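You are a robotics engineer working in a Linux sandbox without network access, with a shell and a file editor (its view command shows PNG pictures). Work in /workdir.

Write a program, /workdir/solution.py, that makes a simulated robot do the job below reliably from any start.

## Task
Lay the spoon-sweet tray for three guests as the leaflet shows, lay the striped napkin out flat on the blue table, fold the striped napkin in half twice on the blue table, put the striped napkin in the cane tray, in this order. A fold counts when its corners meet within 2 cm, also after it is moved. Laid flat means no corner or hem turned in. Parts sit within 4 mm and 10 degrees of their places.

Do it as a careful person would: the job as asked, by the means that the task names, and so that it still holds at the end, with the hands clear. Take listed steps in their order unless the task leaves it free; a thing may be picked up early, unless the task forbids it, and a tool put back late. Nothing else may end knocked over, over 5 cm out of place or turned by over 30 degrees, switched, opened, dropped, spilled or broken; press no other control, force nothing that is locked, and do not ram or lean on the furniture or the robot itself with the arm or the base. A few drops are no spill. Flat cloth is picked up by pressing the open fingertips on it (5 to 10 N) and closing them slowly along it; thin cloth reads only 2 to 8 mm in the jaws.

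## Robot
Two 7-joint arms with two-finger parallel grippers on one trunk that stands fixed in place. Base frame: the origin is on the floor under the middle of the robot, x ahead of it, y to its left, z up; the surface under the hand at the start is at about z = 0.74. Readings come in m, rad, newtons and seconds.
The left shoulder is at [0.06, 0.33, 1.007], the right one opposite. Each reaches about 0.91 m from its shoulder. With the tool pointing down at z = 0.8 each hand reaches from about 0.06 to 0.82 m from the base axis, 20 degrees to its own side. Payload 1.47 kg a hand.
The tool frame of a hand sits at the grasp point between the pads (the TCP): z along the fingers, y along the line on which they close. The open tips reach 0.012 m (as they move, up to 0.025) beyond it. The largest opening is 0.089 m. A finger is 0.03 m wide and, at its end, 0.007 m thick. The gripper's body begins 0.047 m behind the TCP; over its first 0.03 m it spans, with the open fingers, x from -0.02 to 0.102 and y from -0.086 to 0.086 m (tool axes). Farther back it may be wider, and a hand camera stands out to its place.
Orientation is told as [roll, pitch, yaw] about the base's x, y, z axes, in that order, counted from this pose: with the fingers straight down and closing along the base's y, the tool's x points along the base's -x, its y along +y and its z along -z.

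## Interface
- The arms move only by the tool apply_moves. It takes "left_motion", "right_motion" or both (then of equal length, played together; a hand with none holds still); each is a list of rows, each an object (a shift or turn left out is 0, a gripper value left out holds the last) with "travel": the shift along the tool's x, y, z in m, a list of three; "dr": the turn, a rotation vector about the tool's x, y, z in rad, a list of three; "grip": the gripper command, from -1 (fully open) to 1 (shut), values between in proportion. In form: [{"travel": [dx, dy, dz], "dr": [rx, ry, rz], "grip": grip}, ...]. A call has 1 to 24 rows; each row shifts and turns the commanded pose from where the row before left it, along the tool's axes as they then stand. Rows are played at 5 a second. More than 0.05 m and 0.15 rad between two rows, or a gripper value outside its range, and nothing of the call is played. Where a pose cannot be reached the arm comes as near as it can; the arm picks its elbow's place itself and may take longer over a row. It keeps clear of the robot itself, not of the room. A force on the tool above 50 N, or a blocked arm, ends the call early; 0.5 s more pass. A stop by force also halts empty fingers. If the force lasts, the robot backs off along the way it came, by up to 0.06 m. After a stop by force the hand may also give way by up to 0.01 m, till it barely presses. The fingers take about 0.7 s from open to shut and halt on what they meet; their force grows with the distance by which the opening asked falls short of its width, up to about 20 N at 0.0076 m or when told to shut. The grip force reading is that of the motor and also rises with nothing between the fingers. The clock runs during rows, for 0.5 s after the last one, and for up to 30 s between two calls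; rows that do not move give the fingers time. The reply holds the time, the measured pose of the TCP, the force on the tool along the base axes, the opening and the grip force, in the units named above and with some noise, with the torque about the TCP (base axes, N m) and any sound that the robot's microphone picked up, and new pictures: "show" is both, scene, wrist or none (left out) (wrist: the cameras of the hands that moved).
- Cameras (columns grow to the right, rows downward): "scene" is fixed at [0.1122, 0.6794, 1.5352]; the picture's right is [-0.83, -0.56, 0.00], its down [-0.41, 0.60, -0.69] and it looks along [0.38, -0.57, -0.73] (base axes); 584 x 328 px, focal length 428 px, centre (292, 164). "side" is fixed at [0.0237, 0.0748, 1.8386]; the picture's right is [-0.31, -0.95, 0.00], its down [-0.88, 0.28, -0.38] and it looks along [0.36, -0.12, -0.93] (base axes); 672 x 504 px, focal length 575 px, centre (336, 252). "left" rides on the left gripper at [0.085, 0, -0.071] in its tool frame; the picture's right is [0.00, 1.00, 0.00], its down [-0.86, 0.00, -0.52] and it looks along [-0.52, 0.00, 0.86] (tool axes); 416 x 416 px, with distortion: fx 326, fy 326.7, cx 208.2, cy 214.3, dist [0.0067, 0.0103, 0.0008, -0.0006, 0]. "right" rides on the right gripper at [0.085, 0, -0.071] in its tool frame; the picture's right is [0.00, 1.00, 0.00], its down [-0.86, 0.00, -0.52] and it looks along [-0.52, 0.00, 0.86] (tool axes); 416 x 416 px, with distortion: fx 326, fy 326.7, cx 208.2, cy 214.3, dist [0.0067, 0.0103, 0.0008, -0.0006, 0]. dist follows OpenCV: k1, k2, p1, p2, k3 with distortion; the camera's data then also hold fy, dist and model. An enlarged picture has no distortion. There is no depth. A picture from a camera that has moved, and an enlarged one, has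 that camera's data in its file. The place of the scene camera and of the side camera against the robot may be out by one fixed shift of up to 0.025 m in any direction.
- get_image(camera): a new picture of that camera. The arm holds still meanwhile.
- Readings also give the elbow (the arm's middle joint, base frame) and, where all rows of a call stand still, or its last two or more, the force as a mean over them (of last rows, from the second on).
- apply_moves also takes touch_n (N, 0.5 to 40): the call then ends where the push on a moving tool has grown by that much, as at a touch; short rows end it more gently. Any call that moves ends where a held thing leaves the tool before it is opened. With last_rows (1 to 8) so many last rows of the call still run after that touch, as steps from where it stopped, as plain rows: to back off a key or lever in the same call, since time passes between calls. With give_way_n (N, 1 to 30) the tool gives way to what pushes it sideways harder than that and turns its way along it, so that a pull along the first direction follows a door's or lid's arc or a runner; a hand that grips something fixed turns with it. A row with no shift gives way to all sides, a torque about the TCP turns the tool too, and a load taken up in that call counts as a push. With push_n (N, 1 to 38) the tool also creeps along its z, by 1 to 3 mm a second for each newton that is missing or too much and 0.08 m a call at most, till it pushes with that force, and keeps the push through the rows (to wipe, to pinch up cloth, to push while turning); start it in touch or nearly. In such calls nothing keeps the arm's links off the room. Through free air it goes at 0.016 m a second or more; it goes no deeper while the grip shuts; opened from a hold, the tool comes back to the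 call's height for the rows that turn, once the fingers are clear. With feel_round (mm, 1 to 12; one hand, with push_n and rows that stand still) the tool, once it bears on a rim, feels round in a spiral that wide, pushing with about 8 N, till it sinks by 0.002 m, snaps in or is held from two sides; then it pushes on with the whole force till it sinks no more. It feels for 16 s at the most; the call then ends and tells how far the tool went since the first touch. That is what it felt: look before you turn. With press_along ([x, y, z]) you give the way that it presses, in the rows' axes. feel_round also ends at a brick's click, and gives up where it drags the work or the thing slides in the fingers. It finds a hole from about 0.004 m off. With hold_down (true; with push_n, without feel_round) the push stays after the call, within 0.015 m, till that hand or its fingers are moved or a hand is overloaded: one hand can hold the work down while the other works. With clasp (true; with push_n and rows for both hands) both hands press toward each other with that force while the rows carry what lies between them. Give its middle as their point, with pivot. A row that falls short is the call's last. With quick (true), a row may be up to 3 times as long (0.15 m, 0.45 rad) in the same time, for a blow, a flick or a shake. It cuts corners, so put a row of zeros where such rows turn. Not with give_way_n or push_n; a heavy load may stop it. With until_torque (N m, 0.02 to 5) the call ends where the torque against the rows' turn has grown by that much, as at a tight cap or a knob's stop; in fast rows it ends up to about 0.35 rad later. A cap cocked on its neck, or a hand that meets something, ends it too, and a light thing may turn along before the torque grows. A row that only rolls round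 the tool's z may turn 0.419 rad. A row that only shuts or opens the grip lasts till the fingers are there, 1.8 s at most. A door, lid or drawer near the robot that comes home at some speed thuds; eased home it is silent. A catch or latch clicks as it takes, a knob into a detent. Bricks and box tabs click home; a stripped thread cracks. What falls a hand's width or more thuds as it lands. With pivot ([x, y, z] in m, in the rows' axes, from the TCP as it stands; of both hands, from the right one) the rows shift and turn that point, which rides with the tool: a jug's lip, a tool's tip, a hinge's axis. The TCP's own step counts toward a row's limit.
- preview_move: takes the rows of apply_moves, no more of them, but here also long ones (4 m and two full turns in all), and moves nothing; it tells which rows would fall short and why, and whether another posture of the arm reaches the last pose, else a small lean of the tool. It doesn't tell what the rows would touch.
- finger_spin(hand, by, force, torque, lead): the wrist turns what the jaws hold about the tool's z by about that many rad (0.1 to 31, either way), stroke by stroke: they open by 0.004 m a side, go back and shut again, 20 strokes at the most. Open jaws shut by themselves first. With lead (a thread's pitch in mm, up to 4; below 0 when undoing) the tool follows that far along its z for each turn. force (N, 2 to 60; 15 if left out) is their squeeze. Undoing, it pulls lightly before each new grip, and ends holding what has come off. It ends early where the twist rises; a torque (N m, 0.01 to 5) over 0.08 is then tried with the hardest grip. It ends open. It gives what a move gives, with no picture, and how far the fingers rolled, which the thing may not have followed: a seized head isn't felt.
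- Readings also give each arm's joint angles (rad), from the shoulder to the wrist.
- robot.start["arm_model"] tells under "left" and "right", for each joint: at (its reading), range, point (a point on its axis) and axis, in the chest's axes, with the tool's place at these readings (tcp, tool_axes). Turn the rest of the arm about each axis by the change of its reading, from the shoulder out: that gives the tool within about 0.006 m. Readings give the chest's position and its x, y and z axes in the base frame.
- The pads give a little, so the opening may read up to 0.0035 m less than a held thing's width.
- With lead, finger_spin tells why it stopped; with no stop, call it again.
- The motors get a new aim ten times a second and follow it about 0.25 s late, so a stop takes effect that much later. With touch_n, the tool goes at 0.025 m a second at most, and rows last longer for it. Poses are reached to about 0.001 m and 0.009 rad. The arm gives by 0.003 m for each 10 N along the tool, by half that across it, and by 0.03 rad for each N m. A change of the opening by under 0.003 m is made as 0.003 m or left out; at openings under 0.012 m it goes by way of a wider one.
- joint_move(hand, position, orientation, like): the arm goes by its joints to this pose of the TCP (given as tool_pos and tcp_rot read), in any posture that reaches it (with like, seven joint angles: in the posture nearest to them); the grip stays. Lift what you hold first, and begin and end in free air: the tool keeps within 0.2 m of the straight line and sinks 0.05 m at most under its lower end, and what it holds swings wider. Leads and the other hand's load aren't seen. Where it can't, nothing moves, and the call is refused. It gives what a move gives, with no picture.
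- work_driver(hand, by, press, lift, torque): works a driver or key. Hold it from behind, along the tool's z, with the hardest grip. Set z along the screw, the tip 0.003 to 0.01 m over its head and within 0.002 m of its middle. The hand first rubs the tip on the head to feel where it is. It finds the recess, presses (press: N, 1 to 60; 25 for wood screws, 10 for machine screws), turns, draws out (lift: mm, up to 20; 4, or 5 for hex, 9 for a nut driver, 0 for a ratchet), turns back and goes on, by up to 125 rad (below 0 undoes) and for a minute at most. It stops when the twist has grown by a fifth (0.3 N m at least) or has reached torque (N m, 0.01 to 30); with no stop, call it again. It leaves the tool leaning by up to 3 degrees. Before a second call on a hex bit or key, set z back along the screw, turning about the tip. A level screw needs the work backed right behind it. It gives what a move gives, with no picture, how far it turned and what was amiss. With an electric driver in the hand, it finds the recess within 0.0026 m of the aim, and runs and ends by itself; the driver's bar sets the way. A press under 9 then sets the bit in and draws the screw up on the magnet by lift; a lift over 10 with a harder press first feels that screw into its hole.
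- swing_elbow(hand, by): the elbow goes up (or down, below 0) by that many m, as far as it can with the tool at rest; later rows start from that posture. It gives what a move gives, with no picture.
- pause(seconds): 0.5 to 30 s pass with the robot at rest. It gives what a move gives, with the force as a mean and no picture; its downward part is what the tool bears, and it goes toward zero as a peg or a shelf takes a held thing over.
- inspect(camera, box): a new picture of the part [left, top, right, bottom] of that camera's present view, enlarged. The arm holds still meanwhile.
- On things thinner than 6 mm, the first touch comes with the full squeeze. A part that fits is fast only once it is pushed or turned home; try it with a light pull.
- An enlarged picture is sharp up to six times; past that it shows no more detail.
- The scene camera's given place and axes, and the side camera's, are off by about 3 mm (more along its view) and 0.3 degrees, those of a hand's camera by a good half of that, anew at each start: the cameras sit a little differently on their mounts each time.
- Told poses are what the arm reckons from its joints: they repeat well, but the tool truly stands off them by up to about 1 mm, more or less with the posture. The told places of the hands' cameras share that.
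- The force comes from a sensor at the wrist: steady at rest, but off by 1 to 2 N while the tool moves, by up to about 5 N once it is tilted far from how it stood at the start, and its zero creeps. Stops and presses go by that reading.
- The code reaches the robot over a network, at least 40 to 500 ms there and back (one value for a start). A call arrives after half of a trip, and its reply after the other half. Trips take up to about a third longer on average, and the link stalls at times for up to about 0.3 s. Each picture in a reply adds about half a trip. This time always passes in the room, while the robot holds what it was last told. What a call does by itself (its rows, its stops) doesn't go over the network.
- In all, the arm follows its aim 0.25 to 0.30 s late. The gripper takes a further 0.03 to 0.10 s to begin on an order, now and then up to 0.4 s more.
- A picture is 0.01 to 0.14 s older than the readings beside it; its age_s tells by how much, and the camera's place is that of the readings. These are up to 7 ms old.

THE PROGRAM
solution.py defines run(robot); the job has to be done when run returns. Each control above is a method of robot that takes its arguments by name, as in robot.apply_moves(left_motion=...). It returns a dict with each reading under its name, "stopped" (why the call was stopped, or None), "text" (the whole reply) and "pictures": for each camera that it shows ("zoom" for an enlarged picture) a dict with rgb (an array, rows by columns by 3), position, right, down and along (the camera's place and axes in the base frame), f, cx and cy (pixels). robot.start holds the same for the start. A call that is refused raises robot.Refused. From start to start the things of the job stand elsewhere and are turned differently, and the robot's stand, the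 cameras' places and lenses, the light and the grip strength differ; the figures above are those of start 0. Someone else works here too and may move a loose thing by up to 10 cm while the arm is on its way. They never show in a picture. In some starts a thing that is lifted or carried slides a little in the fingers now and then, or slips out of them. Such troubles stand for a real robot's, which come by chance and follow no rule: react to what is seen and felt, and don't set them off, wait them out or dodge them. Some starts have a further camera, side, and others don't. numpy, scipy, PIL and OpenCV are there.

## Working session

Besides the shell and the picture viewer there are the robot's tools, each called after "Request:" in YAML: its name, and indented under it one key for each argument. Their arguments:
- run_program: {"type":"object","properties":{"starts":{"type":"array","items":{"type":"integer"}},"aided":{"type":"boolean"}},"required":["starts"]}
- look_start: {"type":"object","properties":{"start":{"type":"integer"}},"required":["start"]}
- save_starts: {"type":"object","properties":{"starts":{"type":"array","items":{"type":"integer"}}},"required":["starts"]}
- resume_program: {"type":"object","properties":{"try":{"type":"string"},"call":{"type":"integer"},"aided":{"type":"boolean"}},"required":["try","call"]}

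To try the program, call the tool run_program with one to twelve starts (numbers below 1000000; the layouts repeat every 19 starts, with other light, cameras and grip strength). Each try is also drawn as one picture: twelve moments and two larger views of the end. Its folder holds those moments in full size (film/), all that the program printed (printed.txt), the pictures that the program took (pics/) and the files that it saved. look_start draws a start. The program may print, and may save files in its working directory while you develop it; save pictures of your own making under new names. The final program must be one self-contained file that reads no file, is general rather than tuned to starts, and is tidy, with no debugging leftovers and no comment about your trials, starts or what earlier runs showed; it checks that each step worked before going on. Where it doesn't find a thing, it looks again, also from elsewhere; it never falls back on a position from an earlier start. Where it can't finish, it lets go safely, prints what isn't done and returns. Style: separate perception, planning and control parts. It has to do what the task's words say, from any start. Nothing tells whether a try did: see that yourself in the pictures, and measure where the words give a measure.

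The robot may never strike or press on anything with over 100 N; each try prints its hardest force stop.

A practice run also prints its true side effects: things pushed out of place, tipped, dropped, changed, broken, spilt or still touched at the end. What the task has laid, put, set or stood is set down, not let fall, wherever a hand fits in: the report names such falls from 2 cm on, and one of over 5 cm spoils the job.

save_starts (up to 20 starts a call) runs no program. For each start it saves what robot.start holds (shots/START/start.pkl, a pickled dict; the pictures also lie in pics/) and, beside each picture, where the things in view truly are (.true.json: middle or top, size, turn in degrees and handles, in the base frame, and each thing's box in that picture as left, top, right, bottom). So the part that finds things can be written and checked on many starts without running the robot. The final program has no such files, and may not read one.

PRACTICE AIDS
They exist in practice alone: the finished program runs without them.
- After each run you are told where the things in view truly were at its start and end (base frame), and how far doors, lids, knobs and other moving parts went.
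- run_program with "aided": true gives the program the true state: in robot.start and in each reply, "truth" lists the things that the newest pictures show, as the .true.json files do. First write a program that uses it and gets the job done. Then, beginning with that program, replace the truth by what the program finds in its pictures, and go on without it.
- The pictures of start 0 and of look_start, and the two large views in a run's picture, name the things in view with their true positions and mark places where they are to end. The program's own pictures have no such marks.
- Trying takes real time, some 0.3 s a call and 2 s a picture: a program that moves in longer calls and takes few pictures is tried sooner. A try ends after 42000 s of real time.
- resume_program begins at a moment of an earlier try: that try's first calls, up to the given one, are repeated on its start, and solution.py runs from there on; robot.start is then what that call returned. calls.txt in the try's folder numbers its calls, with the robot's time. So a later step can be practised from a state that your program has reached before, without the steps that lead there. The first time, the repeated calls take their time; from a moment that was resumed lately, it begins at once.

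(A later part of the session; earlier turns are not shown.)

```bash
cd /workdir/dev; sed -n 1,420p p6_napkin.py
```

```text
OPT = dict(rounds=110, again=False)


class NapkinFolder:
    """Spreads the napkin, folds it twice and lays it in the cane tray."""

    def __init__(self, bench, check_tray):
        self.bench, self.arms, self.scene, self.check_tray = bench, bench.arms, bench.scene, check_tray
        self.site = self.pivot = self.basket_home = self.basket_aside = self.doubted = None
        self.shunned, self.wiped, self.spines = [], [], []
        self.last_share, self.may_turn, self.flipped = None, True, False
        self.stalls = self.nearly_flat = self.vain_wipes = self.refolds = 0

    def tidy_away(self):
        self.plan_room()
        try:
            self.fold_and_stow()
        finally:
            persist("the cane tray is not back in its place", self.slide_basket, self.basket_home)

    def fold_and_stow(self):
        """Goes on from each shape that looks right, and back to spreading from any other."""
        for _ in range(OPT['rounds']):
            self.make_room()
            cloth, folds = self.view(), len(self.spines)
            try:
                if not cloth.lies_folded(folds, 0.002 * (folds == 0 and self.nearly_flat > 12)):
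                    (self.give_up_folds if folds else self.flatten)(cloth)
                elif folds < 2:
                    (self.fold_across if folds else self.fold)(cloth)
                elif OPT['again']:
                    self.nearly_flat = 0
                    self.stow(cloth)
                    note('ALL DONE')
                    self.fetch()
                else:
                    return self.stow(cloth)
            except Setback as setback:
                note('SETBACK', setback)
                continue
        raise Trouble("the napkin is not " + ("laid flat and folded", "folded twice", "in the cane tray")[len(self.spines)])

    def give_up_folds(self, cloth):
        """Slides a napkin that is folded amiss back from the table's edge, to be spread again by its open corners."""
        self.shunned = [corner for spine in self.spines for corner in cloth.corners_toward(spine)]
        self.spines, self.stalls, self.may_turn = [], 0, True
        stops = [xy for xy in lane(self.scene.table)[::-1] if xy[1] > cloth.centre[1] + 0.03]
        if stops:
            self.slide(cloth, [(xy, 0.0) for xy in (*stops, folding_place(self.site))])

    def others(self):
        return [solid for solid in self.scene.solids() if solid is not self.scene.basket]

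    def plan_room(self):
        """Chooses where the napkin is to lie, and where the cane tray is to stand for the time being."""
        bench, scene = self.bench, self.scene
        bench.take_turn("right")
        bench.calibrate("right", scene.basket)
        self.site, self.basket_home = plan_site(scene.table, self.others()), scene.basket.xy.copy()
        note('SITE', self.site.xy, self.site.yaw)
        self.pivot = plan_pivot(self.site, self.others())
        self.basket_aside = scene.basket.xy + plan_shift(scene.basket, self.site, self.pivot, scene.table, self.others())

    def make_room(self):
        if dist(self.scene.basket.xy, self.basket_aside) > 0.016:
            persist("the cane tray is in the napkin's way", self.slide_basket, self.basket_aside)

    def find_basket(self):
        bench, scene = self.bench, self.scene
        bench.take_turn("right")
        bench.travel("right", overview_pose("right", scene.basket.xy, 0.33), MAX_OPENING)
        view = bench.look("right")
        if not scene.refresh(view, scene.basket):
            bench.survey()
            raise Setback("the cane tray is not where it was")
        return view

    def slide_basket(self, goal):
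        arms, bench = self.arms, self.bench
        for _ in range(3):
            stripes, basket = stripes_in(self.find_basket(), self.scene), self.scene.basket
            shift = goal - basket.xy
            if np.linalg.norm(shift) < 0.012:
                return
            grasp = rim_grasp(basket, shift, self.others(), stripes)
            bench.travel("right", grasp.at_height(0.08), 0.022)
            arms.go("right", grasp.at_height(0.055))
            if arms.go("right", grasp, touch_n=5) == "done":
                arms.set_opening(["right"], 0.0, rows=4)
                note('RIM', arms.opening("right"), shift)
                if arms.opening("right") > 0.003:
                    arms.go("right", arms.pose("right").moved(shift), speed=0.1)
                    basket.xy = basket.xy + arms.pose("right").xy - grasp.xy
                arms.set_opening(["right"], 0.016)
            arms.go("right", arms.pose("right").at_height(0.09))
        raise Setback("it does not follow the hand")

    def view(self):
        """Looks down on the napkin, from other places again until all of it is in the picture."""
        bench, scene = self.bench, self.scene
        for turn in (0.0, 0.0, 0.7, -0.7, 0.0):
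            bench.take_turn("right")
            bench.travel("right", overview_pose("right", scene.napkin, 0.46, turn), MAX_OPENING)
            self.arms.unwind("right")
            cloth = Cloth([bench.look("right")], Grid.around(scene.napkin, 0.3, 0.001), scene)
            if cloth.found:
                scene.napkin = cloth.centre
            else:
                bench.survey()
            if cloth.whole:
                note('CLOTH', cloth, self.arms.robot.n)
                return cloth
        raise Trouble("the napkin is not to be seen in full")

    def touch_down(self, hand):
        """Lowers the fingertips until they touch close over the table."""
        for _ in range(3):
            self.arms.go(hand, self.arms.pose(hand).at_height(0.015), speed=0.02, touch_n=2)
            if self.arms.pose(hand).height < TIP_LENGTH + 0.007:
                return
        if self.arms.pose(hand).height > TIP_LENGTH + 0.013 and self.arms.opening(hand) > 0.03:
            self.rise([hand for hand in HANDS if self.arms.pose(hand).height < 0.1])
            self.bench.survey()
            raise Setback("the fingers met something")

    def work_jaws(self, shifts, opening, push, rows):
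        """Opens or shuts jaws that press on the table, while the hands shift over it."""
        arms = self.arms
        for hand in shifts:
            self.touch_down(hand)
        ramps = {hand: np.linspace(grip_command(arms.opening(hand)), grip_command(opening), rows + 1)[1:] for hand in shifts}
        steps = {hand: [*(shift @ arms.pose(hand).R[:2, :2] / rows).tolist(), 0.0] for hand, shift in shifts.items()}
        arms.play({hand: [STILL] * int(push / 5 + 1) + [{"grip": float(grip), "travel": steps[hand]} for grip in ramp]
                   for hand, ramp in ramps.items()}, push_n=push)

    def come_over(self, cloth, poses, opening):
        """Brings the hands close over poses on the cloth, if it still lies as it was seen."""
        hands = sorted(poses, reverse=True)
        for hand in hands:
            self.bench.travel(hand, poses[hand].at_height(0.13 if reach_margin(hand, poses[hand]) > 0.02 else 0.075), opening)
        if cloth and not cloth.same_as(self.doubted) and not cloth.agrees_with(self.bench.look(hands[0]), self.scene):
            self.doubted = cloth
            raise Setback("it was moved")
        self.doubted = None
        self.arms.follow({hand: [poses[hand].at_height(0.042)] for hand in hands}, speed=0.12)

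    def pinch_up(self, cloth, carry):
        """Pinches the cloth where a carry begins."""
        arms, hands, style = self.arms, list(carry.pinches), next(iter(carry.pinches.values())).style
        self.come_over(cloth, {hand: carry.start_pose(hand) for hand in hands}, style.opening)
        self.work_jaws({hand: pinch.shift for hand, pinch in carry.pinches.items()}, 0.0, style.push, round(style.opening / 0.005))
        if arms.readings["stopped"]:
            arms.set_opening(hands, 0.0, rows=3, push_n=style.push)
        note('PINCH', *['%s%.1f' % (hand[0], 1000 * arms.opening(hand)) for hand in hands], carry.margin, style)
        if min(arms.opening(hand) for hand in hands) < 0.0006:
            self.undo_pinches(carry)
            raise Setback("the jaws missed it")

    def undo_pinches(self, carry, wider=0.0):
        """Opens the jaws on the table, so that the cloth between the fingers lies flat again."""
        opening = next(iter(carry.pinches.values())).style.opening
        shifts = {hand: pinch.shift_to_open(hand, self.arms.pose(hand), wider) for hand, pinch in carry.pinches.items()}
        self.work_jaws(shifts, opening + wider, 3, 7)
        self.rise(shifts)

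    def rise(self, hands):
        self.arms.follow({hand: [self.arms.pose(hand).moved(up=0.07)] for hand in hands}, speed=0.15)

    def trace(self, carry, lines, speed=0.15):
        self.arms.follow_through(carry.poses(lines), speed)

    def stretch(self, carry):
        """Draws the hands apart until the hem between them is taut, and gives the span at which it just is not."""
        arms = self.arms
        arms.follow(carry.poses(carry.down[:1]), speed=0.012, touch_n=2)
        tips = [arms.pose(hand).p + TIP_LENGTH * arms.pose(hand).R[:, 2] for hand in HANDS]
        taut = (arms.force("right") - arms.force("left")) @ unit(tips[0] - tips[1]) / 2
        note('SPAN', carry.up[-1].span, dist(*tips), taut)
        return dist(*tips) - 0.003 - 0.001 * np.clip(taut, 0, 10)

    def flatten(self, cloth):
        """Wipes over a flaw in a napkin that is nearly flat, for as long as that helps. A flaw that outlasts
        wiping and spreading is tucked under, so the napkin is turned over. Any other napkin is spread."""
        flaw, solids = cloth.flaw(), self.scene.solids()
        if cloth.share > 0.94 and cloth.has_size(0, slack=0.012) and DEEPEST_FLAWS[0] <= flaw.depth < 0.04:
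            self.nearly_flat += 1
            wipe = plan_wipe(flaw, solids)
            if wipe.margin > 0 and all(dist(flaw.xy, old.xy) > 0.04 or flaw.depth < old.depth - 0.0025 for old in self.wiped):
                return self.wipe(cloth, flaw, wipe)
            self.vain_wipes += 1
            flip = self.vain_wipes > (flaw.depth < 0.011) and plan_flip(cloth, flaw, self.site, solids)
            if flip and flip.margin > -0.002:
                return self.flip(cloth, flip)
        self.spread(cloth)

    def flip(self, cloth, carry):
        """Lays the napkin with its free hem upside down, for the next spreading to take it by that hem."""
        note('FLIP', carry.down[-1], carry.margin)
        self.pinch_up(cloth, carry)
        self.trace(carry, carry.up + carry.down)
        self.undo_pinches(carry)
        self.scene.napkin, self.shunned, self.wiped = self.site.xy, [carry.down[2].end(hand) for hand in HANDS], []
        self.last_share, self.vain_wipes, self.may_turn, self.flipped = 0.4, 0, False, True

    def wipe(self, cloth, flaw, wipe):
        arms, hand = self.arms, wipe.hand
        note('WIPE', hand, flaw, wipe.margin)
        self.bench.take_turn(hand)
        self.come_over(cloth, {hand: wipe.poses[0]}, WIPE_OPENINGS[0])
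        self.touch_down(hand)
        rows = [dict(row_between(a, b), grip=grip_command(opening))
                for a, b, opening in zip(wipe.poses, wipe.poses[1:], WIPE_OPENINGS[1:])]
        arms.play({hand: [STILL] * 4 + rows}, push_n=5)
        self.rise([hand])
        self.wiped.append(flaw)

    def slide(self, cloth, stops):
        """Presses on the napkin and takes it through stops, each a place and the turn up to there."""
        stroke = plan_sliding([(cloth.centre, 0.0), *stops], self.scene.table, self.scene.solids())
        arms, hand = self.arms, stroke.hand
        note('TURN', hand, stops[-1][1], stroke.margin)
        if stroke.margin < -0.005:
            return
        self.bench.take_turn(hand)
        self.come_over(cloth, {hand: stroke.poses[0]}, PRESS_OPENING)
        arms.raise_elbow(hand)
        self.touch_down(hand)
        arms.play({hand: [STILL] * 3}, push_n=4)
        first = arms.pose(hand)
        arms.go(hand, *(pose.at_height(first.height) for pose in stroke.poses[1:]), speed=0.08, push_n=4)
        goal, turn = arms.pose(hand).xy, arms.pose(hand).yaw - first.yaw
        self.rise([hand])
        self.shunned = [goal + turn2(turn) @ (spot - cloth.centre) for spot in self.shunned]
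        self.scene.napkin, self.spines = goal, [spine + turn for spine in self.spines]

    def turn(self, cloth, angle, goal):
        self.slide(cloth, [*turning_at(self.pivot, angle), (goal, angle)])

    def spread(self, cloth):
        """Lays the napkin out by two of its tips, or else by one. Where that brings no gain, the pinch is varied."""
        first = self.last_share is None
        self.shunned, self.wiped = self.shunned + [flaw.xy for flaw in self.wiped[-1:]], []
        self.stalls = 0 if first or cloth.share > min(self.last_share + 0.06, 0.85) else self.stalls + 1
        self.last_share = cloth.share
        style, carry = OTHER_STYLES[(self.stalls - 1) % len(OTHER_STYLES)] if self.stalls else PLAIN, None
        stuck, self.flipped = self.flipped or self.stalls > 0 or cloth.share > 0.85 and not cloth.has_size(0), False
        setting = stuck, style, self.site, self.scene.table, self.scene.solids()
        if not first and self.stalls % 4 != 3 and cloth.share > 0.32:
            carry, turn = choose_spreading(cloth, self.shunned, *setting)
            askew, off_site = abs(turn) > 0.3, dist(cloth.centre, self.site.xy) > 0.012
            turning = askew and self.may_turn and cloth.share < 0.94 or (askew or off_site) and not carry and cloth.share > 0.7
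            self.may_turn = not turning
            if turning:
                self.turn(cloth, turn, self.site.xy)
                cloth = self.view()
                carry, _ = choose_spreading(cloth, self.shunned, *setting)
        if carry:
            self.pinch_up(cloth, carry)
            self.shunned = [carry.down[-1].end(hand) for hand in HANDS]
            self.trace(carry, carry.up, 0.18)
            span = self.stretch(carry)
            self.trace(carry, [replace(line, span=span) for line in carry.down])
        else:
            tip = choose_tug(cloth, self.shunned, first)
            carry = plan_tug(cloth, tip, style, 0.3 if self.stalls > 1 or self.shunned else 0.0, self.site, self.scene.solids())
            note('TUG', tip, carry.down[0], carry.margin)
            self.pinch_up(cloth, carry)
            self.shunned = []
            self.trace(carry, carry.up + carry.down, 0.15)
        self.undo_pinches(carry, WIDER_TO_SPREAD)
        self.scene.napkin = self.site.xy

    def fold(self, cloth):
        carry = plan_fold(cloth, self.site, self.scene.table, self.scene.solids())
        if carry.margin < -0.008:
            return self.turn(cloth, wrap(self.site.yaw - cloth.box().yaw, np.pi / 2), self.site.xy)
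        self.check_tray()
        note('FOLD', carry.up[0], carry.down[-1], carry.margin)
        self.pinch_up(cloth, carry)
        self.trace(carry, carry.up + carry.down, 0.12)
        self.let_go_of_spine()
        self.spines, self.scene.napkin = [carry.down[-1].yaw], carry.down[-1].moved(-0.05, 0).middle
        self.shunned, self.wiped, self.last_share, self.vain_wipes = [], [], 1.0, 0

    def let_go_of_spine(self):
        arms = self.arms
        arms.set_opening(HANDS, 0.012 + max(map(arms.opening, HANDS)), rows=3)
        arms.follow({hand: [pose.at(pose.p - 0.035 * pose.R[:, 2]), pose.at(pose.p - 0.05 * pose.R[:, 2] + 0.06 * UP)]
                     for hand, pose in zip(HANDS, map(arms.pose, HANDS))}, speed=0.1)
        arms.set_opening(HANDS, 0.04)

    def fold_across(self, cloth):
        """A pinch on the table is not sure of both layers. So the jaws take one end by its faces, and lay it on the other."""
        length = dist(*cloth.corners_toward(self.spines[0] + np.pi))
        handle = self.take(cloth, lambda cloth: end_handle(cloth, self.spines[0], length))
        self.arms.follow_through({"right": plan_turnover(handle, length)}, 0.08)
        self.let_go_of_corner()
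        self.spines = [handle.inward - np.pi / 2, handle.inward + np.pi]
        self.scene.napkin = handle.xy + turn2(handle.inward) @ (0.75 * length, -0.04)

    def stow(self, cloth):
        def handle_of(cloth):
            return corner_handle(cloth, self.spines)

        scene = self.scene
        if plan_stowing(scene.basket, self.others()).margin < 0.02:
            self.push_out(cloth, handle_of)
            persist("the cane tray is out of reach", self.slide_basket, toward_home(scene.basket, self.basket_home, scene.napkin))
            cloth = self.view()
        self.arms.follow_through({"right": plan_hoisting(self.take(cloth, handle_of))}, 0.1)
        self.lay_in_basket()
        stripes = stripes_in(self.find_basket(), scene)
        note('SNAP stowed', self.arms.robot.n, stripes and (stripes.kind.half, self.scene.basket.inward(stripes.xy)))
        if not lies_stowed(stripes, scene.basket):
            self.fetch()
            raise Setback("it does not lie folded in the cane tray")

    def push_out(self, cloth, handle_of):
        """Slides the folded napkin until a handle of it juts out over the table's edge, and gives that as it then lies."""
        table, ahead, edge = self.scene.table, heading(SCOOP_YAW), scooping_place(self.scene.table)
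        for _ in range(5):
            if not cloth.fits_box(len(self.spines)):
                break
            handle = handle_of(cloth)
            turn, seen = wrap(SCOOP_YAW - handle.inward), edge - (edge_error(cloth.view, table, edge), 0.0)
            overhang = (seen[0] - handle.xy[0]) / ahead[0]
            note('OVERHANG', overhang, seen, handle.xy, turn)
            if abs(overhang - handle.overhang) < 0.0045 and abs(turn) < 0.1 and dist(handle.xy + overhang * ahead, seen) < 0.012:
                return replace(handle, overhang=overhang)
            stops = [(xy, 0.0) for xy in lane(table) if xy[1] < cloth.centre[1]] or turning_at(cloth.centre, turn * (abs(turn) > 0.5))
            self.slide(cloth, [*stops, (seen - handle.overhang * ahead + turn2(turn) @ (cloth.centre - handle.xy), turn)])
            cloth = self.view()
        raise Setback("it does not lie ready at the table's edge")

    def take(self, cloth, handle_of):
        """Takes all layers of a handle by their faces, and gives the handle as it lay."""
        arms = self.arms
        for _ in range(3):
            handle = self.push_out(cloth, handle_of)
            poses = plan_scoop(handle)
            self.bench.travel("right", poses[0], SCOOP_OPENING)
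            if arms.go("right", *poses[1:3], speed=0.08) == "done" and arms.go("right", *poses[3:], speed=0.03) == "done":
                self.work_upper_finger(0.0, 9)
                note('SCOOP %.1f' % (1000 * arms.opening("right")))
                if arms.opening("right") > 0.0015:
                    return handle
                self.let_go_of_corner()
            else:
                arms.go("right", poses[1].at_height(arms.pose("right").height), poses[0], speed=0.08)
            cloth = self.view()
        self.give_up_folds(cloth)
        raise Setback("the jaws missed it")

    def work_upper_finger(self, opening, rows):
        """Opens or shuts the right hand's leaning jaws with the lower fingertip staying where it is."""
        arms = self.arms
        openings, lower = np.linspace(arms.opening("right"), opening, rows + 1), -np.sign(arms.pose("right").R[2, 1])
        tips = np.array([(0.0, lower * width / 2, tip_length(width)) for width in openings])
        arms.play({"right": [{"travel": (before - after).tolist(), "grip": grip_command(width)}
                             for before, after, width in zip(tips, tips[1:], openings[1:])] + [STILL] * 2})

    def let_go_of_corner(self):
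        self.work_upper_finger(0.018, 3)
        pose = self.arms.pose("right")
        self.arms.go("right", *(pose.moved(-back * unit(pose.lean), up) for back, up in ((0.022, 0.012), (0.05, 0.03), (0.06, 0.08))), speed=0.06)

    def lay_in_basket(self):
        arms, scene = self.arms, self.scene
        yaw = bearing(scene.basket.xy - SHOULDER["right"][:2]) + 1.3
        arms.go("right", viewing_pose(lifted(scene.basket.xy, 0), 0.38, yaw, CAMERA_PITCH), speed=0.12)
        pose = arms.pose("right")
        hanging = Thing(Kind("napkin", (0.1, 0.025), 0.0, HANGING_DIAGONAL + 0.03), pose.xy, pose.yaw, pose.height - HANGING_DIAGONAL - 0.03)
        scene.refresh(self.bench.look("right"), scene.basket, [hanging], least_shift=0.004)
        stroke = plan_stowing(HANGING_DIAGONAL, scene.basket, self.others())
        note('STOW', stroke.poses[-1], stroke.margin)
        arms.follow_through({"right": [stroke.poses[0].at_height(max(stroke.poses[0].height, pose.height)), *stroke.poses]}, 0.1)
        self.let_go_of_corner()

    def fetch(self):
        """Takes the napkin back to its site, if it lies on the cane tray."""
        self.spines = []
        self.make_room()
        stripes = stripes_in(self.find_basket(), self.scene)
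        if stripes:
            carry = plan_fetching(stripes, self.scene.basket, self.site, self.others())
            persist("the napkin is not folded", self.pinch_up, None, carry)
            self.trace(carry, carry.up + carry.down)
            self.undo_pinches(carry)
            self.scene.napkin = self.site.xy
```

```bash
cd /workdir/dev; cat p3b_napkin.py
```

```text
FINGERTIP = patch(np.linspace(-0.014, 0.014, 15), np.linspace(0.0005, 0.0065, 4))
STOW_OPENING = 0.06
PRESS_OPENING = 0.07
WIPE_OPENINGS = np.linspace(0.01, 0.066, 12)
TIP_LENGTH = 0.025
LEAN = 0.5
SCOOP_YAW, SCOOP_LEAN, SCOOP_OPENING, SCOOP_HEIGHT = 0.45, 0.9, 0.085, 0.009
HALF_DIAGONAL = NAPKIN_SIDE / 4 * np.sqrt(2)
HANGING_DIAGONAL = 0.166


@dataclass
class Style:
    """A way to pinch: a light push well inside the edge takes the top layer alone, a firm one takes all.
    `cover` is the share of each fingertip that lies on the cloth; `turn` turns the jaws from across a hem to along it."""
    opening: float
    push: float
    cover: float = 1.0
    inset: float = 0.0
    turn: float = 0.0


PLAIN = Style(0.038, 6, 0.55)
OTHER_STYLES = [Style(0.038, 3, inset=0.004), Style(0.038, 4, 0.5, turn=np.pi / 2), PLAIN,
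                Style(0.044, 3, inset=0.025), Style(0.05, 7, inset=0.012)]
FOLD_STYLE = Style(0.037, 7, inset=0.008)
WIDER_TO_SPREAD = 0.016


def plan_site(table, solids):
    """Where the napkin can lie flat with room round it and in reach of both hands."""
    ground, grid = Grid((0.05, -0.75), (0.95, 0.55), 0.002), Grid((0.3, -0.5), (0.7, 0.3), 0.004)
    free = 0.01 - table.gap(ground.xy)
    for solid in solids:
        free = np.minimum(free, solid.gap(ground.xy) - 0.2 * np.clip(solid.lift + solid.kind.height - 0.04, 0, 0.12))
    steps, best = np.linspace(-0.5, 0.5, 14) * NAPKIN_SIDE, None
    for yaw in np.arange(-0.4, 0.7, 0.05):
        site = Thing(NAPKIN, np.zeros(2), yaw)
        room = ground.read(free, grid.xy[:, :, None] + site.outward(patch(steps, steps))).min(-1)
        reach = np.ones(grid.shape)
        for hand, end in itertools.product(HANDS, (-1, 1)):
            out = np.linalg.norm(grid.xy + site.outward((end * 0.13, SIDE[hand] * 0.12)) - SHOULDER[hand][:2], axis=-1)
            reach = np.minimum(reach, np.minimum(0.70 - out, out - 0.24))
        merit = np.minimum(room, 0.03) + 0.05 * room + 0.2 * np.minimum(reach, 0.1) + np.minimum(reach, 0.02) - 0.02 * abs(yaw)
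        cell = np.unravel_index(merit.argmax(), grid.shape)
        if best is None or merit[cell] > best[0]:
            best = merit[cell], Thing(NAPKIN, grid.xy[cell], yaw)
    return best[1]


def overview_pose(hand, spot, distance, turn=0.0):
    """A pose that looks straight down on a spot, or at a slant where that is out of reach."""
    yaw = bearing(spot - SHOULDER[hand][:2]) + np.pi + turn
    poses = [viewing_pose(lifted(spot, 0), distance, yaw, slant, 0.1) for slant in (0.1, 0.0, 0.2, -0.1, 0.3, -0.2, -0.35)]
    return max(poses, key=lambda pose: min(reach_margin(hand, pose), 0.02))


def plan_pivot(site, solids):
    """The spot near the site where the napkin has room to turn round."""
    spots = site.xy + patch(*[np.arange(-0.08, 0.081, 0.004)] * 2)
    room = np.min([solid.gap(spots) for solid in solids], 0) - NAPKIN_SIDE / np.sqrt(2)
    return spots[(np.minimum(room, 0.012) - 0.1 * np.linalg.norm(spots - site.xy, axis=1)).argmax()]


def folding_place(site):
    """Where the napkin is to lie between its folds: near its site, and well before the right shoulder."""
    return np.array([site.xy[0] - 0.02, np.clip(site.xy[1], -0.24, -0.17)])


def near_edge(table, y):
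    """The point of the table's near edge at a y."""
    track = patch(np.arange(0, 0.7, 0.001), y)
    return track[np.argmax(table.gap(track) < 0)]


def has_drop(table):
    """Whether cloth can hang down between the table and the robot's stand."""
    return near_edge(table, -0.2)[0] > STAND_FRONT + 0.055


def scooping_place(table):
    """The point of the table's edge, beside the robot's stand, where a finger can get under the folded napkin."""
    return near_edge(table, np.clip(table.corners()[:, 1].min() + 0.085, STAND_END - 0.08, STAND_END - 0.053))


def lane(table):
    """The places by which the folded napkin's middle gets past the right shoulder."""
    x = max(scooping_place(table)[0] + 0.11, 0.32)
    return [np.array([x + 0.01, -0.27]), np.array([x, -0.42])]


@dataclass
class Handle:
    """A point of the folded napkin's outline, the way from there into the napkin, how far it can jut out
    over the table's edge without drooping, and the length that the jaws are to take by its faces."""
    xy: np.ndarray
    inward: float
    overhang: float
    bite: float

    def point(self, inward, height):
        return lifted(self.xy + inward * heading(self.inward), height)


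def end_handle(cloth, spine, length):
    """The end of the napkin that is folded once, beside its open corners. The open side has a known length,
    and is on the left for one who looks into the napkin."""
    near, far = sorted(cloth.corners_toward(spine + np.pi), key=lambda corner: corner @ heading(spine + np.pi / 2))
    inward = bearing(far - near)
    return Handle(far - turn2(inward) @ (length, 0.028), inward, 0.026, 0.026)


def corner_handle(cloth, spines):
    """The open corner of the napkin that is folded twice."""
    box, inward = cloth.box(), cloth.diagonal(spines[0] + wrap(spines[1] - spines[0]) / 2)
    return Handle(box.xy - np.hypot(*box.kind.half) * heading(inward), inward, 0.041, 0.033)


def plan_shift(basket, site, pivot, table, solids):
    """The shortest way to slide the cane tray well clear of where the napkin is to lie, to turn, and to be scooped up."""
    shifts = [length * heading(angle) for length in np.arange(0, 0.45, 0.01) for angle in np.arange(-2.4, 0.8, 0.1)]
    strip, square = (scooping_place(table) + turn2(SCOOP_YAW) @ (ahead, -0.02) for ahead in (0.1, 0.168))
    circles = [(pivot, NAPKIN_SIDE / np.sqrt(2)), (strip, 0.56 * NAPKIN_SIDE), (square, HALF_DIAGONAL),
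               *((xy, HALF_DIAGONAL) for xy in np.linspace(*lane(table), 4))]

    def room(shift):
        halfway, end = (Thing(BASKET, basket.xy + part * shift, basket.yaw) for part in (0.5, 1.0))
        edge = np.vstack([halfway.corners(), end.corners()])
        return min(site.gap(end.corners()).min() - 0.07, *(end.gap(xy) - radius - 0.02 for xy, radius in circles),
                   2 * (0.03 - table.gap(edge).max()), 0.72 - dist(end.xy, SHOULDER["right"][:2]),
                   *(solid.gap(edge).min() - 0.01 for solid in solids), 0.0)

    return max(shifts, key=room)


def toward_home(basket, home, napkin):
    """The place on the cane tray's way home before it comes too near to the middle of the napkin, folded twice."""
    way = np.linspace(basket.xy, home, 30)
    return [basket.xy, *itertools.takewhile(lambda xy: replace(basket, xy=xy).gap(napkin) > HALF_DIAGONAL + 0.015, way)][-1]


def rim_grasp(basket, shift, solids, stripes):
    """The pose with the jaws astride a wall of the cane tray that is best in reach before and after a shift,
    and clear of the napkin if that lies inside."""
    def merit(pose):
        ends = [pose, pose.moved(shift)]
        return (min(*(reach_margin("right", end) for end in ends), 0.04) - 0.03 * abs(unit(pose.xy - basket.xy) @ turn2(np.pi / 2) @ unit(shift))
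                + min(clearance(ends, hand_points(0.03), solids).min(), 0.02) + (min(stripes.gap(pose.xy), 0.03) if stripes else 0))

    return max((Pose(lifted(basket.xy + 0.092 * heading(wall), 0.037), wall + turn)
                for wall in basket.yaw + np.arange(4) * np.pi / 2 for turn in (-np.pi / 2, np.pi / 2)), key=merit)


def fingertips_at(hand, xy, height, yaw, lean):
    """The pose with the shut fingertips at a point, leaning along the arm as far as its reach asks for."""
    out, best = unit(xy - SHOULDER[hand][:2]), None
    for extra in sorted(np.linspace(-0.7, 0.7, 15), key=abs) if height > 0.03 else (0.0,):
        pose = Pose([0, 0, 0], yaw, lean + extra * out)
        pose = pose.at(lifted(xy, height) - TIP_LENGTH * pose.R[:, 2])
        margin = reach_margin(hand, pose)
        if best is None or margin > best[0]:
            best = margin, pose
        if margin > 0.008:
            break
    return best[1]


@dataclass
class Line:
    """The level line between the hands' fingertips. Its yaw is the way ahead, with the left hand on the left;
    `tilt` leans the fingers that way. A line without span is one hand's place."""
    middle: np.ndarray
    yaw: float
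    span: float
    height: float = 0.0
    tilt: float = 0.0

    @staticmethod
    def between(left, right):
        return Line((left + right) / 2, bearing(left - right) - np.pi / 2, dist(left, right))

    def end(self, hand):
        return self.middle + SIDE[hand] * self.span / 2 * heading(self.yaw + np.pi / 2)

    def moved(self, ahead, height, tilt=0.0):
        return replace(self, middle=self.middle + ahead * heading(self.yaw), height=height, tilt=tilt)

    def pose(self, hand, turn):
        return fingertips_at(hand, self.end(hand), self.height, self.yaw + turn, self.tilt * heading(self.yaw))


def hoist(first, last):
    """Lines that lead from the table up to where the cloth hangs, rising before they go across."""
    return [replace(first, middle=first.middle + (last.middle - first.middle) * t ** 1.5, yaw=first.yaw + (last.yaw - first.yaw) * t ** 1.5,
                    height=first.height + (last.height - first.height) * np.sin(t * np.pi / 2), tilt=last.tilt * t ** 1.5)
            for t in np.linspace(0, 1, 7)[1:]]


def touching_down(last, way, length, run, dip=0.008):
    """The two lines between which hanging cloth first touches the table, while it is already on its way."""
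    lower = last.moved(-way * (length - dip + run - 0.007), length - dip)
    return [lower.moved(-way * 2.3 * (dip + 0.014), length + 0.014), lower]


def drape(last, way, length, run, dip=0.008):
    """Lines along which cloth of a length, hanging from the hands, is drawn onto the table in the way ahead (1)
    or back (-1), and is drawn on by `run` to straighten it."""
    return touching_down(last, way, length, run, dip) + [
        last.moved(-way * 0.035, 0.035, last.tilt), last.moved(0, last.height + 0.012, last.tilt), last]


def over_edge(table, last, length, aside=0.0):
    """Lines along which cloth of a length is lowered beyond the table's near edge and drawn up over it.
    Its hem then never meets the table end on, and what was bent under is pulled straight.
    Where only a slot is left between the table and the robot's stand, the hem is dipped into that."""
    yaw = last.yaw + wrap(table.yaw - last.yaw, np.pi / 2)
    track = last.middle - np.outer(np.arange(0, 0.6, 0.002), heading((yaw + last.yaw) / 2 + aside))
    edge, radius = replace(last, middle=track[np.argmax(table.gap(track) > 0)], yaw=yaw), length - 0.035
    if has_drop(table):
        entry, steps = edge, ((-0.025, 0.02), (-0.025, -0.035))
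    else:
        entry = replace(edge, middle=np.array([STAND_FRONT + 0.009, last.span / 2 - 0.14]))
        steps = ((-0.036, 0.025), (-0.021, -0.008), (-0.001, -0.03), (0.035, -0.04))
    return [*(entry.moved(ahead, length + up, -LEAN) for ahead, up in steps),
            *(edge.moved(radius * np.sin(angle), radius * np.cos(angle), -LEAN) for angle in (0.4, 0.9)),
            last.moved(-0.035, 0.035, last.tilt), last.moved(0, last.height + 0.012, last.tilt), last]


def room_along(lines, solids):
    """The least distance from the solids of cloth that hangs or trails from a row of lines."""
    across = np.array([np.linspace(line.end("left"), line.end("right"), 10) for line in lines])
    return min(solid.gap(np.linspace(across[:-1], across[1:], 8)).min() for solid in solids)


def room_to_land(lines, solids):
    """The room that cloth has on the last stretch of its way, and before that, where it may brush the fork block."""
    return min(room_along(lines[-5:], solids), room_along(lines, [solid for solid in solids if solid.kind is not BLOCK]) + 0.025)


@dataclass
class Pinch:
    """Where open jaws press on the cloth, and how the hand moves while they shut."""
    xy: np.ndarray
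    closing: np.ndarray
    style: Style
    shift: np.ndarray = (0.0, 0.0)

    def pose(self, hand):
        return fingertips_at(hand, self.xy, 0.0, bearing(self.closing) + np.pi / 2, np.zeros(2))

    def shift_to_open(self, hand, pose, wider):
        """How the hand moves from a pose while the jaws open again, wider than they were at first."""
        return -turn2(pose.yaw - self.pose(hand).yaw) @ self.shift * (1 + wider / self.style.opening)


def pinch_near(cloth, xy, closing, style):
    """The spot nearest to a point at which both open fingertips lie on the cloth."""
    spots = xy + patch(*[np.arange(-0.07, 0.07, 0.0015)] * 2)
    axes = np.array([turn2(np.pi / 2) @ closing, closing])
    tips = [spots[:, None] + side * (FINGERTIP + (0, style.opening / 2)) @ axes for side in (-1, 1)]
    covered = np.min([(cloth.grid.read(cloth.inside, tip) > style.inset).mean(1) for tip in tips], 0)
    return spots[(np.linalg.norm(spots - xy, axis=1) + np.maximum(style.cover - covered, 0)).argmin()]


@dataclass
class Carry:
    """Cloth is pinched, taken up along some lines and laid down along others; `turns` are the tools' yaws on a line."""
    pinches: dict
    turns: dict
    up: list
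    down: list
    margin: float

    def start_pose(self, hand):
        return self.pinches[hand].pose(hand)

    def poses(self, lines):
        return {hand: [line.pose(hand, turn) for line in lines] for hand, turn in self.turns.items()}


def plan_carry(pinches, first, up, down, solids):
    """Turns each tool the way round that leaves the most room to its joints, to the things about and to the other arm."""
    options, best = {hand: [] for hand in pinches}, None
    for (hand, pinch), sign in itertools.product(pinches.items(), (1, -1)):
        pinch = replace(pinch, closing=sign * pinch.closing)
        turn = bearing(pinch.closing) + np.pi / 2 - first.yaw
        poses = [pinch.pose(hand)] + [line.pose(hand, turn) for line in up + down]
        twists = np.array([arm_posture(hand, pose)[2] for pose in poses])
        swept = poses[:1] + [a.mix(b, t) for a, b in zip(poses, poses[1:]) for t in np.arange(1, 0, -0.03 / max(dist(a.p, b.p), 0.03))]
        swept.append(poses[0].moved(pinch.shift))
        opened = poses[-1].moved(pinch.shift_to_open(hand, poses[-1], WIDER_TO_SPREAD))
        margin = min(*(reach_margin(hand, pose) for pose in poses), 2 - np.abs(np.diff(twists)).max(initial=0),
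                     clearance(swept, hand_points(pinch.style.opening), solids).min() - 0.002,
                     clearance([opened], hand_points(pinch.style.opening + WIDER_TO_SPREAD), solids)[0])
        options[hand].append((pinch, turn, poses, margin, np.abs(twists - np.pi).max()))
    for choice in itertools.product(*options.values()):
        chosen, turns, tracks, margins, twists = zip(*choice)
        apart = [arms_apart(dict(zip(pinches, poses))) - 0.004 for poses in zip(*tracks) if len(poses) == 2]
        margin = min([*margins, *apart])
        merit = min(margin, 0.015) - 0.001 * sum(twists)
        if best is None or merit > best[0]:
            best = merit, Carry(dict(zip(pinches, chosen)), dict(zip(pinches, turns)), up, down, margin)
    return best[1]


def plan_tug(cloth, tip, style, hanging, site, solids):
    """One hand draws a tip of the napkin across its site: low over the table, or with a length of it hanging."""
    across = turn2(np.pi / 2) @ tip.outward
    pinch, carries = Pinch(pinch_near(cloth, tip.xy, across, replace(style, cover=style.cover ** 2)), across, style), []
    first = Line(pinch.xy, bearing(tip.outward), 0.0)
    for swing, radius in itertools.product((1.1, 1.4, 0.7, 1.8, 0.0, -0.7, -1.4, -1.8, 2.4, -2.4), (0.14, 0.1)):
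        last = Line(site.xy + radius * heading(first.yaw + swing), first.yaw + (1 if hanging else 0.6) * swing, 0.0, 0.006)
        down = drape(last, 1, hanging, 0.0) if hanging else [replace(last, height=0.025), last]
        up = hoist(first, down[0]) if hanging else [replace(first, height=0.025)]
        carries.append(plan_carry({"right": pinch}, first, up, down, solids))
        if hanging:
            carries[-1].margin = min(carries[-1].margin, 0.3 * (room_along(down, solids) - 0.03))
        if carries[-1].margin > 0.008:
            break
    return max(carries, key=lambda carry: carry.margin)


def hem_pinches(cloth, hem, style):
    """Pinches that plough up the ends of a hem, the line that the hands then hold,
    the way ahead (1) or back (-1) that leads out of the napkin, and how much of it will hang."""
    way, pinches = -np.sign((cloth.centre - hem.middle) @ heading(hem.yaw)), {}
    for hand in HANDS:
        inward = -way * heading(hem.yaw + way * SIDE[hand] * style.turn)
        pinches[hand] = Pinch(pinch_near(cloth, hem.end(hand), inward, style), inward, style, inward * style.opening / 2)
    first = Line.between(*(pinches[hand].xy + pinches[hand].shift for hand in HANDS))
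    return pinches, first, way, NAPKIN_SIDE - style.opening * np.cos(style.turn) - style.inset - 0.005


def plan_spreading(cloth, left, right, style, site, table, solids):
    """Both hands take two tips, let the napkin hang from them, and draw it onto its site:
    over the table's edge if they hold its far side."""
    (pinches, first, way, hanging), carries = hem_pinches(cloth, Line.between(left.xy, right.xy), style), []
    last = Line(site.outward((way * (hanging - NAPKIN_SIDE / 2), 0)), first.yaw + wrap(site.yaw - first.yaw), first.span, 0.004)
    landings = [over_edge(table, last, hanging, aside) for aside in (0.0, -0.2, 0.2) if way > 0]
    landings += [drape(replace(last, middle=last.middle + aside * heading(last.yaw + np.pi / 2)), way, hanging, run)
                 for run, aside in ((0.04, 0.0), (0.02, 0.0), (0.0, 0.0), (0.0, 0.025))]
    for down in landings:
        widest = [replace(line, span=NAPKIN_SIDE + 0.006) for line in down]
        carries.append(plan_carry(pinches, first, hoist(first, down[0]), widest, solids))
        if down[0].tilt:
            carries[-1].margin = min(carries[-1].margin, room_to_land(widest, solids))
        if carries[-1].margin > (0.002 if down[0].tilt else 0.008):
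            break
    return max(carries, key=lambda carry: carry.margin)


@dataclass
class Stroke:
    """The poses through which one hand goes while its fingertips press on the napkin."""
    hand: str
    poses: list
    margin: float


def plan_wipe(flaw, solids):
    """As the jaws open, one finger keeps pressing on its spot and the other skims outward over a flaw."""
    anchor, wipes = lifted(flaw.xy - max(0.073, 2 * flaw.depth + 0.025) * flaw.outward, 0.001), []
    for hand, side in itertools.product(HANDS[::-1], (1, -1)):
        poses = []
        for opening in WIPE_OPENINGS:
            lean = flaw.outward * np.arcsin(0.0016 / (opening + 0.007))
            pose = Pose([0, 0, 0], bearing(side * flaw.outward) - np.pi / 2, lean)
            poses.append(pose.at(anchor - pose.R @ (0.0, -side * (opening / 2 + 0.007), tip_length(opening))))
        margin = min(*(room_alone(hand, pose.moved(up=up)) for pose in poses[::len(poses) - 1] for up in (0.0, 0.05)),
                     *(clearance([pose], hand_points(opening), solids)[0] for pose, opening in zip(poses, WIPE_OPENINGS)))
        wipes.append(Stroke(hand, poses, margin))
    return max(wipes, key=lambda wipe: min(wipe.margin, 0.01))


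def plan_sliding(stops, table, solids):
    """Open jaws press on the napkin's middle and take it through stops, each a place and the turn up to there."""
    strokes = []
    for hand, yaw in itertools.product(HANDS[::-1], np.arange(8) * np.pi / 4):
        poses = [Pose(lifted(xy, tip_length(PRESS_OPENING)), yaw + turned) for xy, turned in stops]
        twists = np.array([arm_posture(hand, pose)[2] for pose in poses])
        fingertips = poses[-1].xy + np.vstack([side * (FINGERTIP + (0, PRESS_OPENING / 2)) for side in (-1, 1)]) @ turn2(poses[-1].yaw).T
        strokes.append(Stroke(hand, poses, min(*(room_alone(hand, pose) for pose in poses), 2 - np.abs(np.diff(twists)).max(),
                                               clearance(poses, hand_points(PRESS_OPENING), solids).min(),
                                               0.005 - table.gap(fingertips).max())))
    return max(strokes, key=lambda stroke: min(stroke.margin, 0.02))


def turning_at(xy, turn):
    """Stops that turn the napkin on the spot."""
    return [(xy, turn * part) for part in np.linspace(0, 1, 8)]


def edge_merit(cloth, a, b):
    """How likely two tips are the ends of one of the napkin's hems."""
    length, ahead = dist(a.xy, b.xy), turn2(np.pi / 2) @ unit(b.xy - a.xy)
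    across = (cloth.outline - a.xy) @ ahead
    beyond = min(across.max(), -across.min())
    if length < 0.12:
        return -np.inf
    return (sum(tip.likeness + 0.5 * min(tip.turn, 1.4) for tip in (a, b)) - 25 * beyond
            - (20 if cloth.share > 0.8 else 6) * max(NAPKIN_SIDE - 0.005 - length, 0) - 30 * max(length - NAPKIN_SIDE - 0.012, 0))


def is_among(tip, spots):
    return any(dist(tip.xy, spot) < 0.07 for spot in spots)


def choose_tug(cloth, shunned, first):
    """The tip to draw out with one hand: at first the one nearest to the robot, later a true corner at none of the shunned spots."""
    return max(cloth.tips(), key=lambda tip: min(tip.turn, 1.0) + 2 * tip.likeness * (not first) - is_among(tip, shunned)
               - (8 if first else 3) * dist(tip.xy, (0.2, 0.0)))


def choose_spreading(cloth, shunned, stuck, style, site, table, solids):
    """The carry by the likeliest hem that both hands reach, rather one that ends at none of the shunned spots,
    least of all at two if the work is stuck; and the turn of the napkin that would bring a much better hem to the front."""
    def merit(pair):
        old = [is_among(tip, shunned) for tip in pair]
        return edge_merit(cloth, *pair) - 0.3 * sum(old) - 3 * (stuck and all(old))

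    pairs = sorted((pair for pair in itertools.permutations(cloth.tips(), 2) if merit(pair) > -0.5), key=merit, reverse=True)
    if not pairs:
        return None, 0.0
    best = Line.between(*(tip.xy for tip in pairs[0]))
    turn = wrap(site.yaw - best.yaw - np.pi * ((cloth.centre - best.middle) @ heading(best.yaw) < 0))
    gain = 0.25 if cloth.share > 0.7 else 2.0
    for left, right in pairs:
        if abs(wrap(Line.between(left.xy, right.xy).yaw - site.yaw)) < 2.1:
            carry = plan_spreading(cloth, left, right, style, site, table, solids)
            note('EDGE', left, right, merit((left, right)), carry.margin, 'best', merit(pairs[0]))
            if carry.margin > -0.002:
                return carry, turn * (merit(pairs[0]) > merit((left, right)) + gain)
    return None, turn * (merit(pairs[0]) > gain - 0.5)


def plan_flip(cloth, flaw, site, solids):
    """Both hands let the napkin hang by a hem far from a flaw, lay its lower part down on its face,
    and the rest back over that."""
    corners, carries = cloth.corners(), []
    hems = [Line.between(corners[k], corners[k - step]) for k in range(4) for step in (1, 3)]
    for hem, shift in itertools.product(hems, patch((0.0, -0.04, 0.04), (0.02, -0.01))):
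        if dist(hem.middle, flaw.xy) > 0.22 and abs(wrap(hem.yaw - site.yaw)) < 2.2:
            pinches, first, way, hanging = hem_pinches(cloth, replace(hem, span=hem.span - 0.008), PLAIN)
            middle, upper = Line(site.outward(shift), first.yaw + wrap(site.yaw - first.yaw), first.span), hanging - 0.17
            turning = middle.moved(-way * 0.115, upper + 0.004)
            down = touching_down(turning.moved(-way * upper, 0), -way, hanging, 0.04) + [
                turning, middle.moved(-way * 0.03, 0.03), middle.moved(0, 0.018), middle.moved(0, 0.008)]
            carries.append(plan_carry(pinches, first, hoist(first, down[0]), down, solids))
            if carries[-1].margin > 0.006:
                break
    return max(carries, key=lambda carry: carry.margin, default=None)


def middle_line(cloth):
    """The line to fold the napkin along that faces the robot best, and the length of the halves."""
    corners = cloth.frame()
    middles = (corners + np.roll(corners, -1, 0)) / 2
    lines = [(Line.between(middles[k], middles[k - 2]), dist(middles[k - 1], middles[k - 3]) / 2) for k in range(4)]
    return min(lines, key=lambda option: abs(wrap(option[0].yaw - 0.2)))


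def plan_fold(cloth, site, table, solids):
    """Both hands pinch up the ends of a middle line, let the halves hang together,
    and draw them onto the table: over its edge where there is room for that."""
    (line, length), best = middle_line(cloth), None
    first, hanging = replace(line, span=line.span - 2 * FOLD_STYLE.inset), length - FOLD_STYLE.opening / 2
    pinches = {hand: Pinch(first.end(hand), heading(first.yaw), FOLD_STYLE) for hand in HANDS}
    options = itertools.product((True, False), (0.0, 0.25, 0.5), patch(np.arange(-0.09, 0.07, 0.03), np.arange(-0.06, 0.1, 0.03)))
    for by_edge, yaw, shift in sorted(options, key=lambda option: (not option[0], 2 * option[1] + 10 * np.linalg.norm(option[2]))):
        middle = Line(folding_place(site) + shift, first.yaw + wrap(yaw - first.yaw), first.span - 0.003)
        half = Thing(Kind("napkin", (length / 2, line.span / 2), 0.0, 0.0), middle.middle, middle.yaw)
        last = middle.moved(hanging - length / 2, 0.008, -LEAN)
        down = over_edge(table, last, hanging) if by_edge else drape(last, 1, hanging, 0.02)
        raised = replace(first, height=hanging + 0.055)
        up = [raised, *hoist(raised, replace(down[0], height=raised.height))[1::2]]
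        margin = min(-table.gap(half.corners()).max() - 0.01, room_to_land(up[1:] + down, solids) - 0.015,
                     *(solid.gap(half.corners()).min() - 0.01 for solid in solids))
        if best and margin <= best.margin:
            continue
        carry = plan_carry(pinches, first, up, down, solids)
        carry.margin = min(carry.margin, margin)
        if best is None or carry.margin > best.margin:
            best = carry
        if best.margin > 0.003:
            break
    return best


def scoop_pose(point, yaw, lean, opening=0.0):
    """The pose with the jaws one over the other, the lower fingertip at a point, and the fingers leaning the way of `yaw`."""
    pose = Pose([0, 0, 0], yaw + np.pi / 2, lean * heading(yaw))
    return pose.at(point - pose.R @ (0.0, opening / 2, tip_length(opening)))


def plan_scoop(handle):
    """Poses that take the lower fingertip down outside of a handle that juts out, in under it, and up with it."""
    under = handle.overhang - 0.012
    return [scoop_pose(handle.point(inward, height), handle.inward, SCOOP_LEAN, SCOOP_OPENING) for inward, height in
            ((-0.022, 0.07), (-0.022, -0.045), (under, -0.045), (under, -0.002), (under + 0.002, 0.007), (handle.bite, SCOOP_HEIGHT))]


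def plan_turnover(handle, length):
    """Poses that turn one end of a length of cloth over onto the other, without pulling on the half that stays."""
    free = length / 2 - handle.bite - 0.0015
    return [scoop_pose(handle.point(handle.bite + on * free, SCOOP_HEIGHT + up * free), handle.inward, lean) for on, up, lean in
            ((0.3, 0.45, 0.6), (0.65, 0.75, 0.3), (1.0, 0.93, 0.0), (1.45, 0.55, -0.25), (1.85, 0.2, -0.55), (2.0, 0.07, -0.7))]


def plan_hoisting(handle):
    """Poses that lift the napkin by its corner without drawing it over the table's edge."""
    return [scoop_pose(handle.point(handle.bite + HANGING_DIAGONAL * (1 - np.cos(angle)),
                                    SCOOP_HEIGHT + HANGING_DIAGONAL * (np.sin(angle) + 0.1 * angle ** 2)),
                       handle.inward, SCOOP_LEAN * (1 - angle / 2)) for angle in np.linspace(0.3, 1.5, 5)]


def plan_stowing(basket, solids, length=HANGING_DIAGONAL):
    """The napkin, hanging by its open corner, is laid on a corner of the cane tray's rim and drawn in along the diagonal."""
    strokes = []
    for yaw in basket.yaw + (np.arange(4) + 0.5) * np.pi / 2:
        ahead = np.append(heading(yaw), 0.0)
        rim, middle = lifted(basket.xy, basket.kind.height) + 0.126 * ahead, lifted(basket.xy, 0.0)
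        poses = [scoop_pose(rim + 0.012 * ahead + (length + up) * UP, yaw, 0.2) for up in (0.025, -0.012)]
        poses += [scoop_pose(rim + (length - 0.012) * (np.cos(angle) * UP - np.sin(angle) * ahead), yaw, 0.2 + 0.4 * angle)
                  for angle in (0.4, 0.8, 1.2)]
        poses += [scoop_pose(middle - (length - HALF_DIAGONAL - short) * ahead + height * UP, yaw, 0.75)
                  for short, height in ((0.018, 0.04), (0.004, 0.02))]
        twists = np.array([arm_posture("right", pose)[2] for pose in poses])
        strokes.append(Stroke("right", poses, min(*(room_alone("right", pose) for pose in poses), 2 - np.abs(np.diff(twists)).max(),
                                                  clearance(poses, hand_points(0.0), solids).min())))
    return max(strokes, key=lambda stroke: min(stroke.margin, 0.03) - 0.003 * abs(wrap(stroke.poses[0].yaw - np.pi / 2 - SCOOP_YAW)))


def plan_fetching(stripes, basket, site, solids):
    """One hand lifts the napkin out of the cane tray by any part, and draws it onto its site."""
    xy = basket.outward(np.clip(basket.inward(stripes.xy), -0.04, 0.04))
    first = Line(xy, bearing(site.xy - xy), 0.0)
    down = drape(Line(site.xy + 0.08 * heading(first.yaw), first.yaw, 0.0, 0.006), 1, 0.18, 0.0)
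    pinch = Pinch(xy, heading(basket.yaw), Style(0.05, 10))
    return plan_carry({"right": pinch}, first, [replace(first, height=0.25)], down, solids)
```

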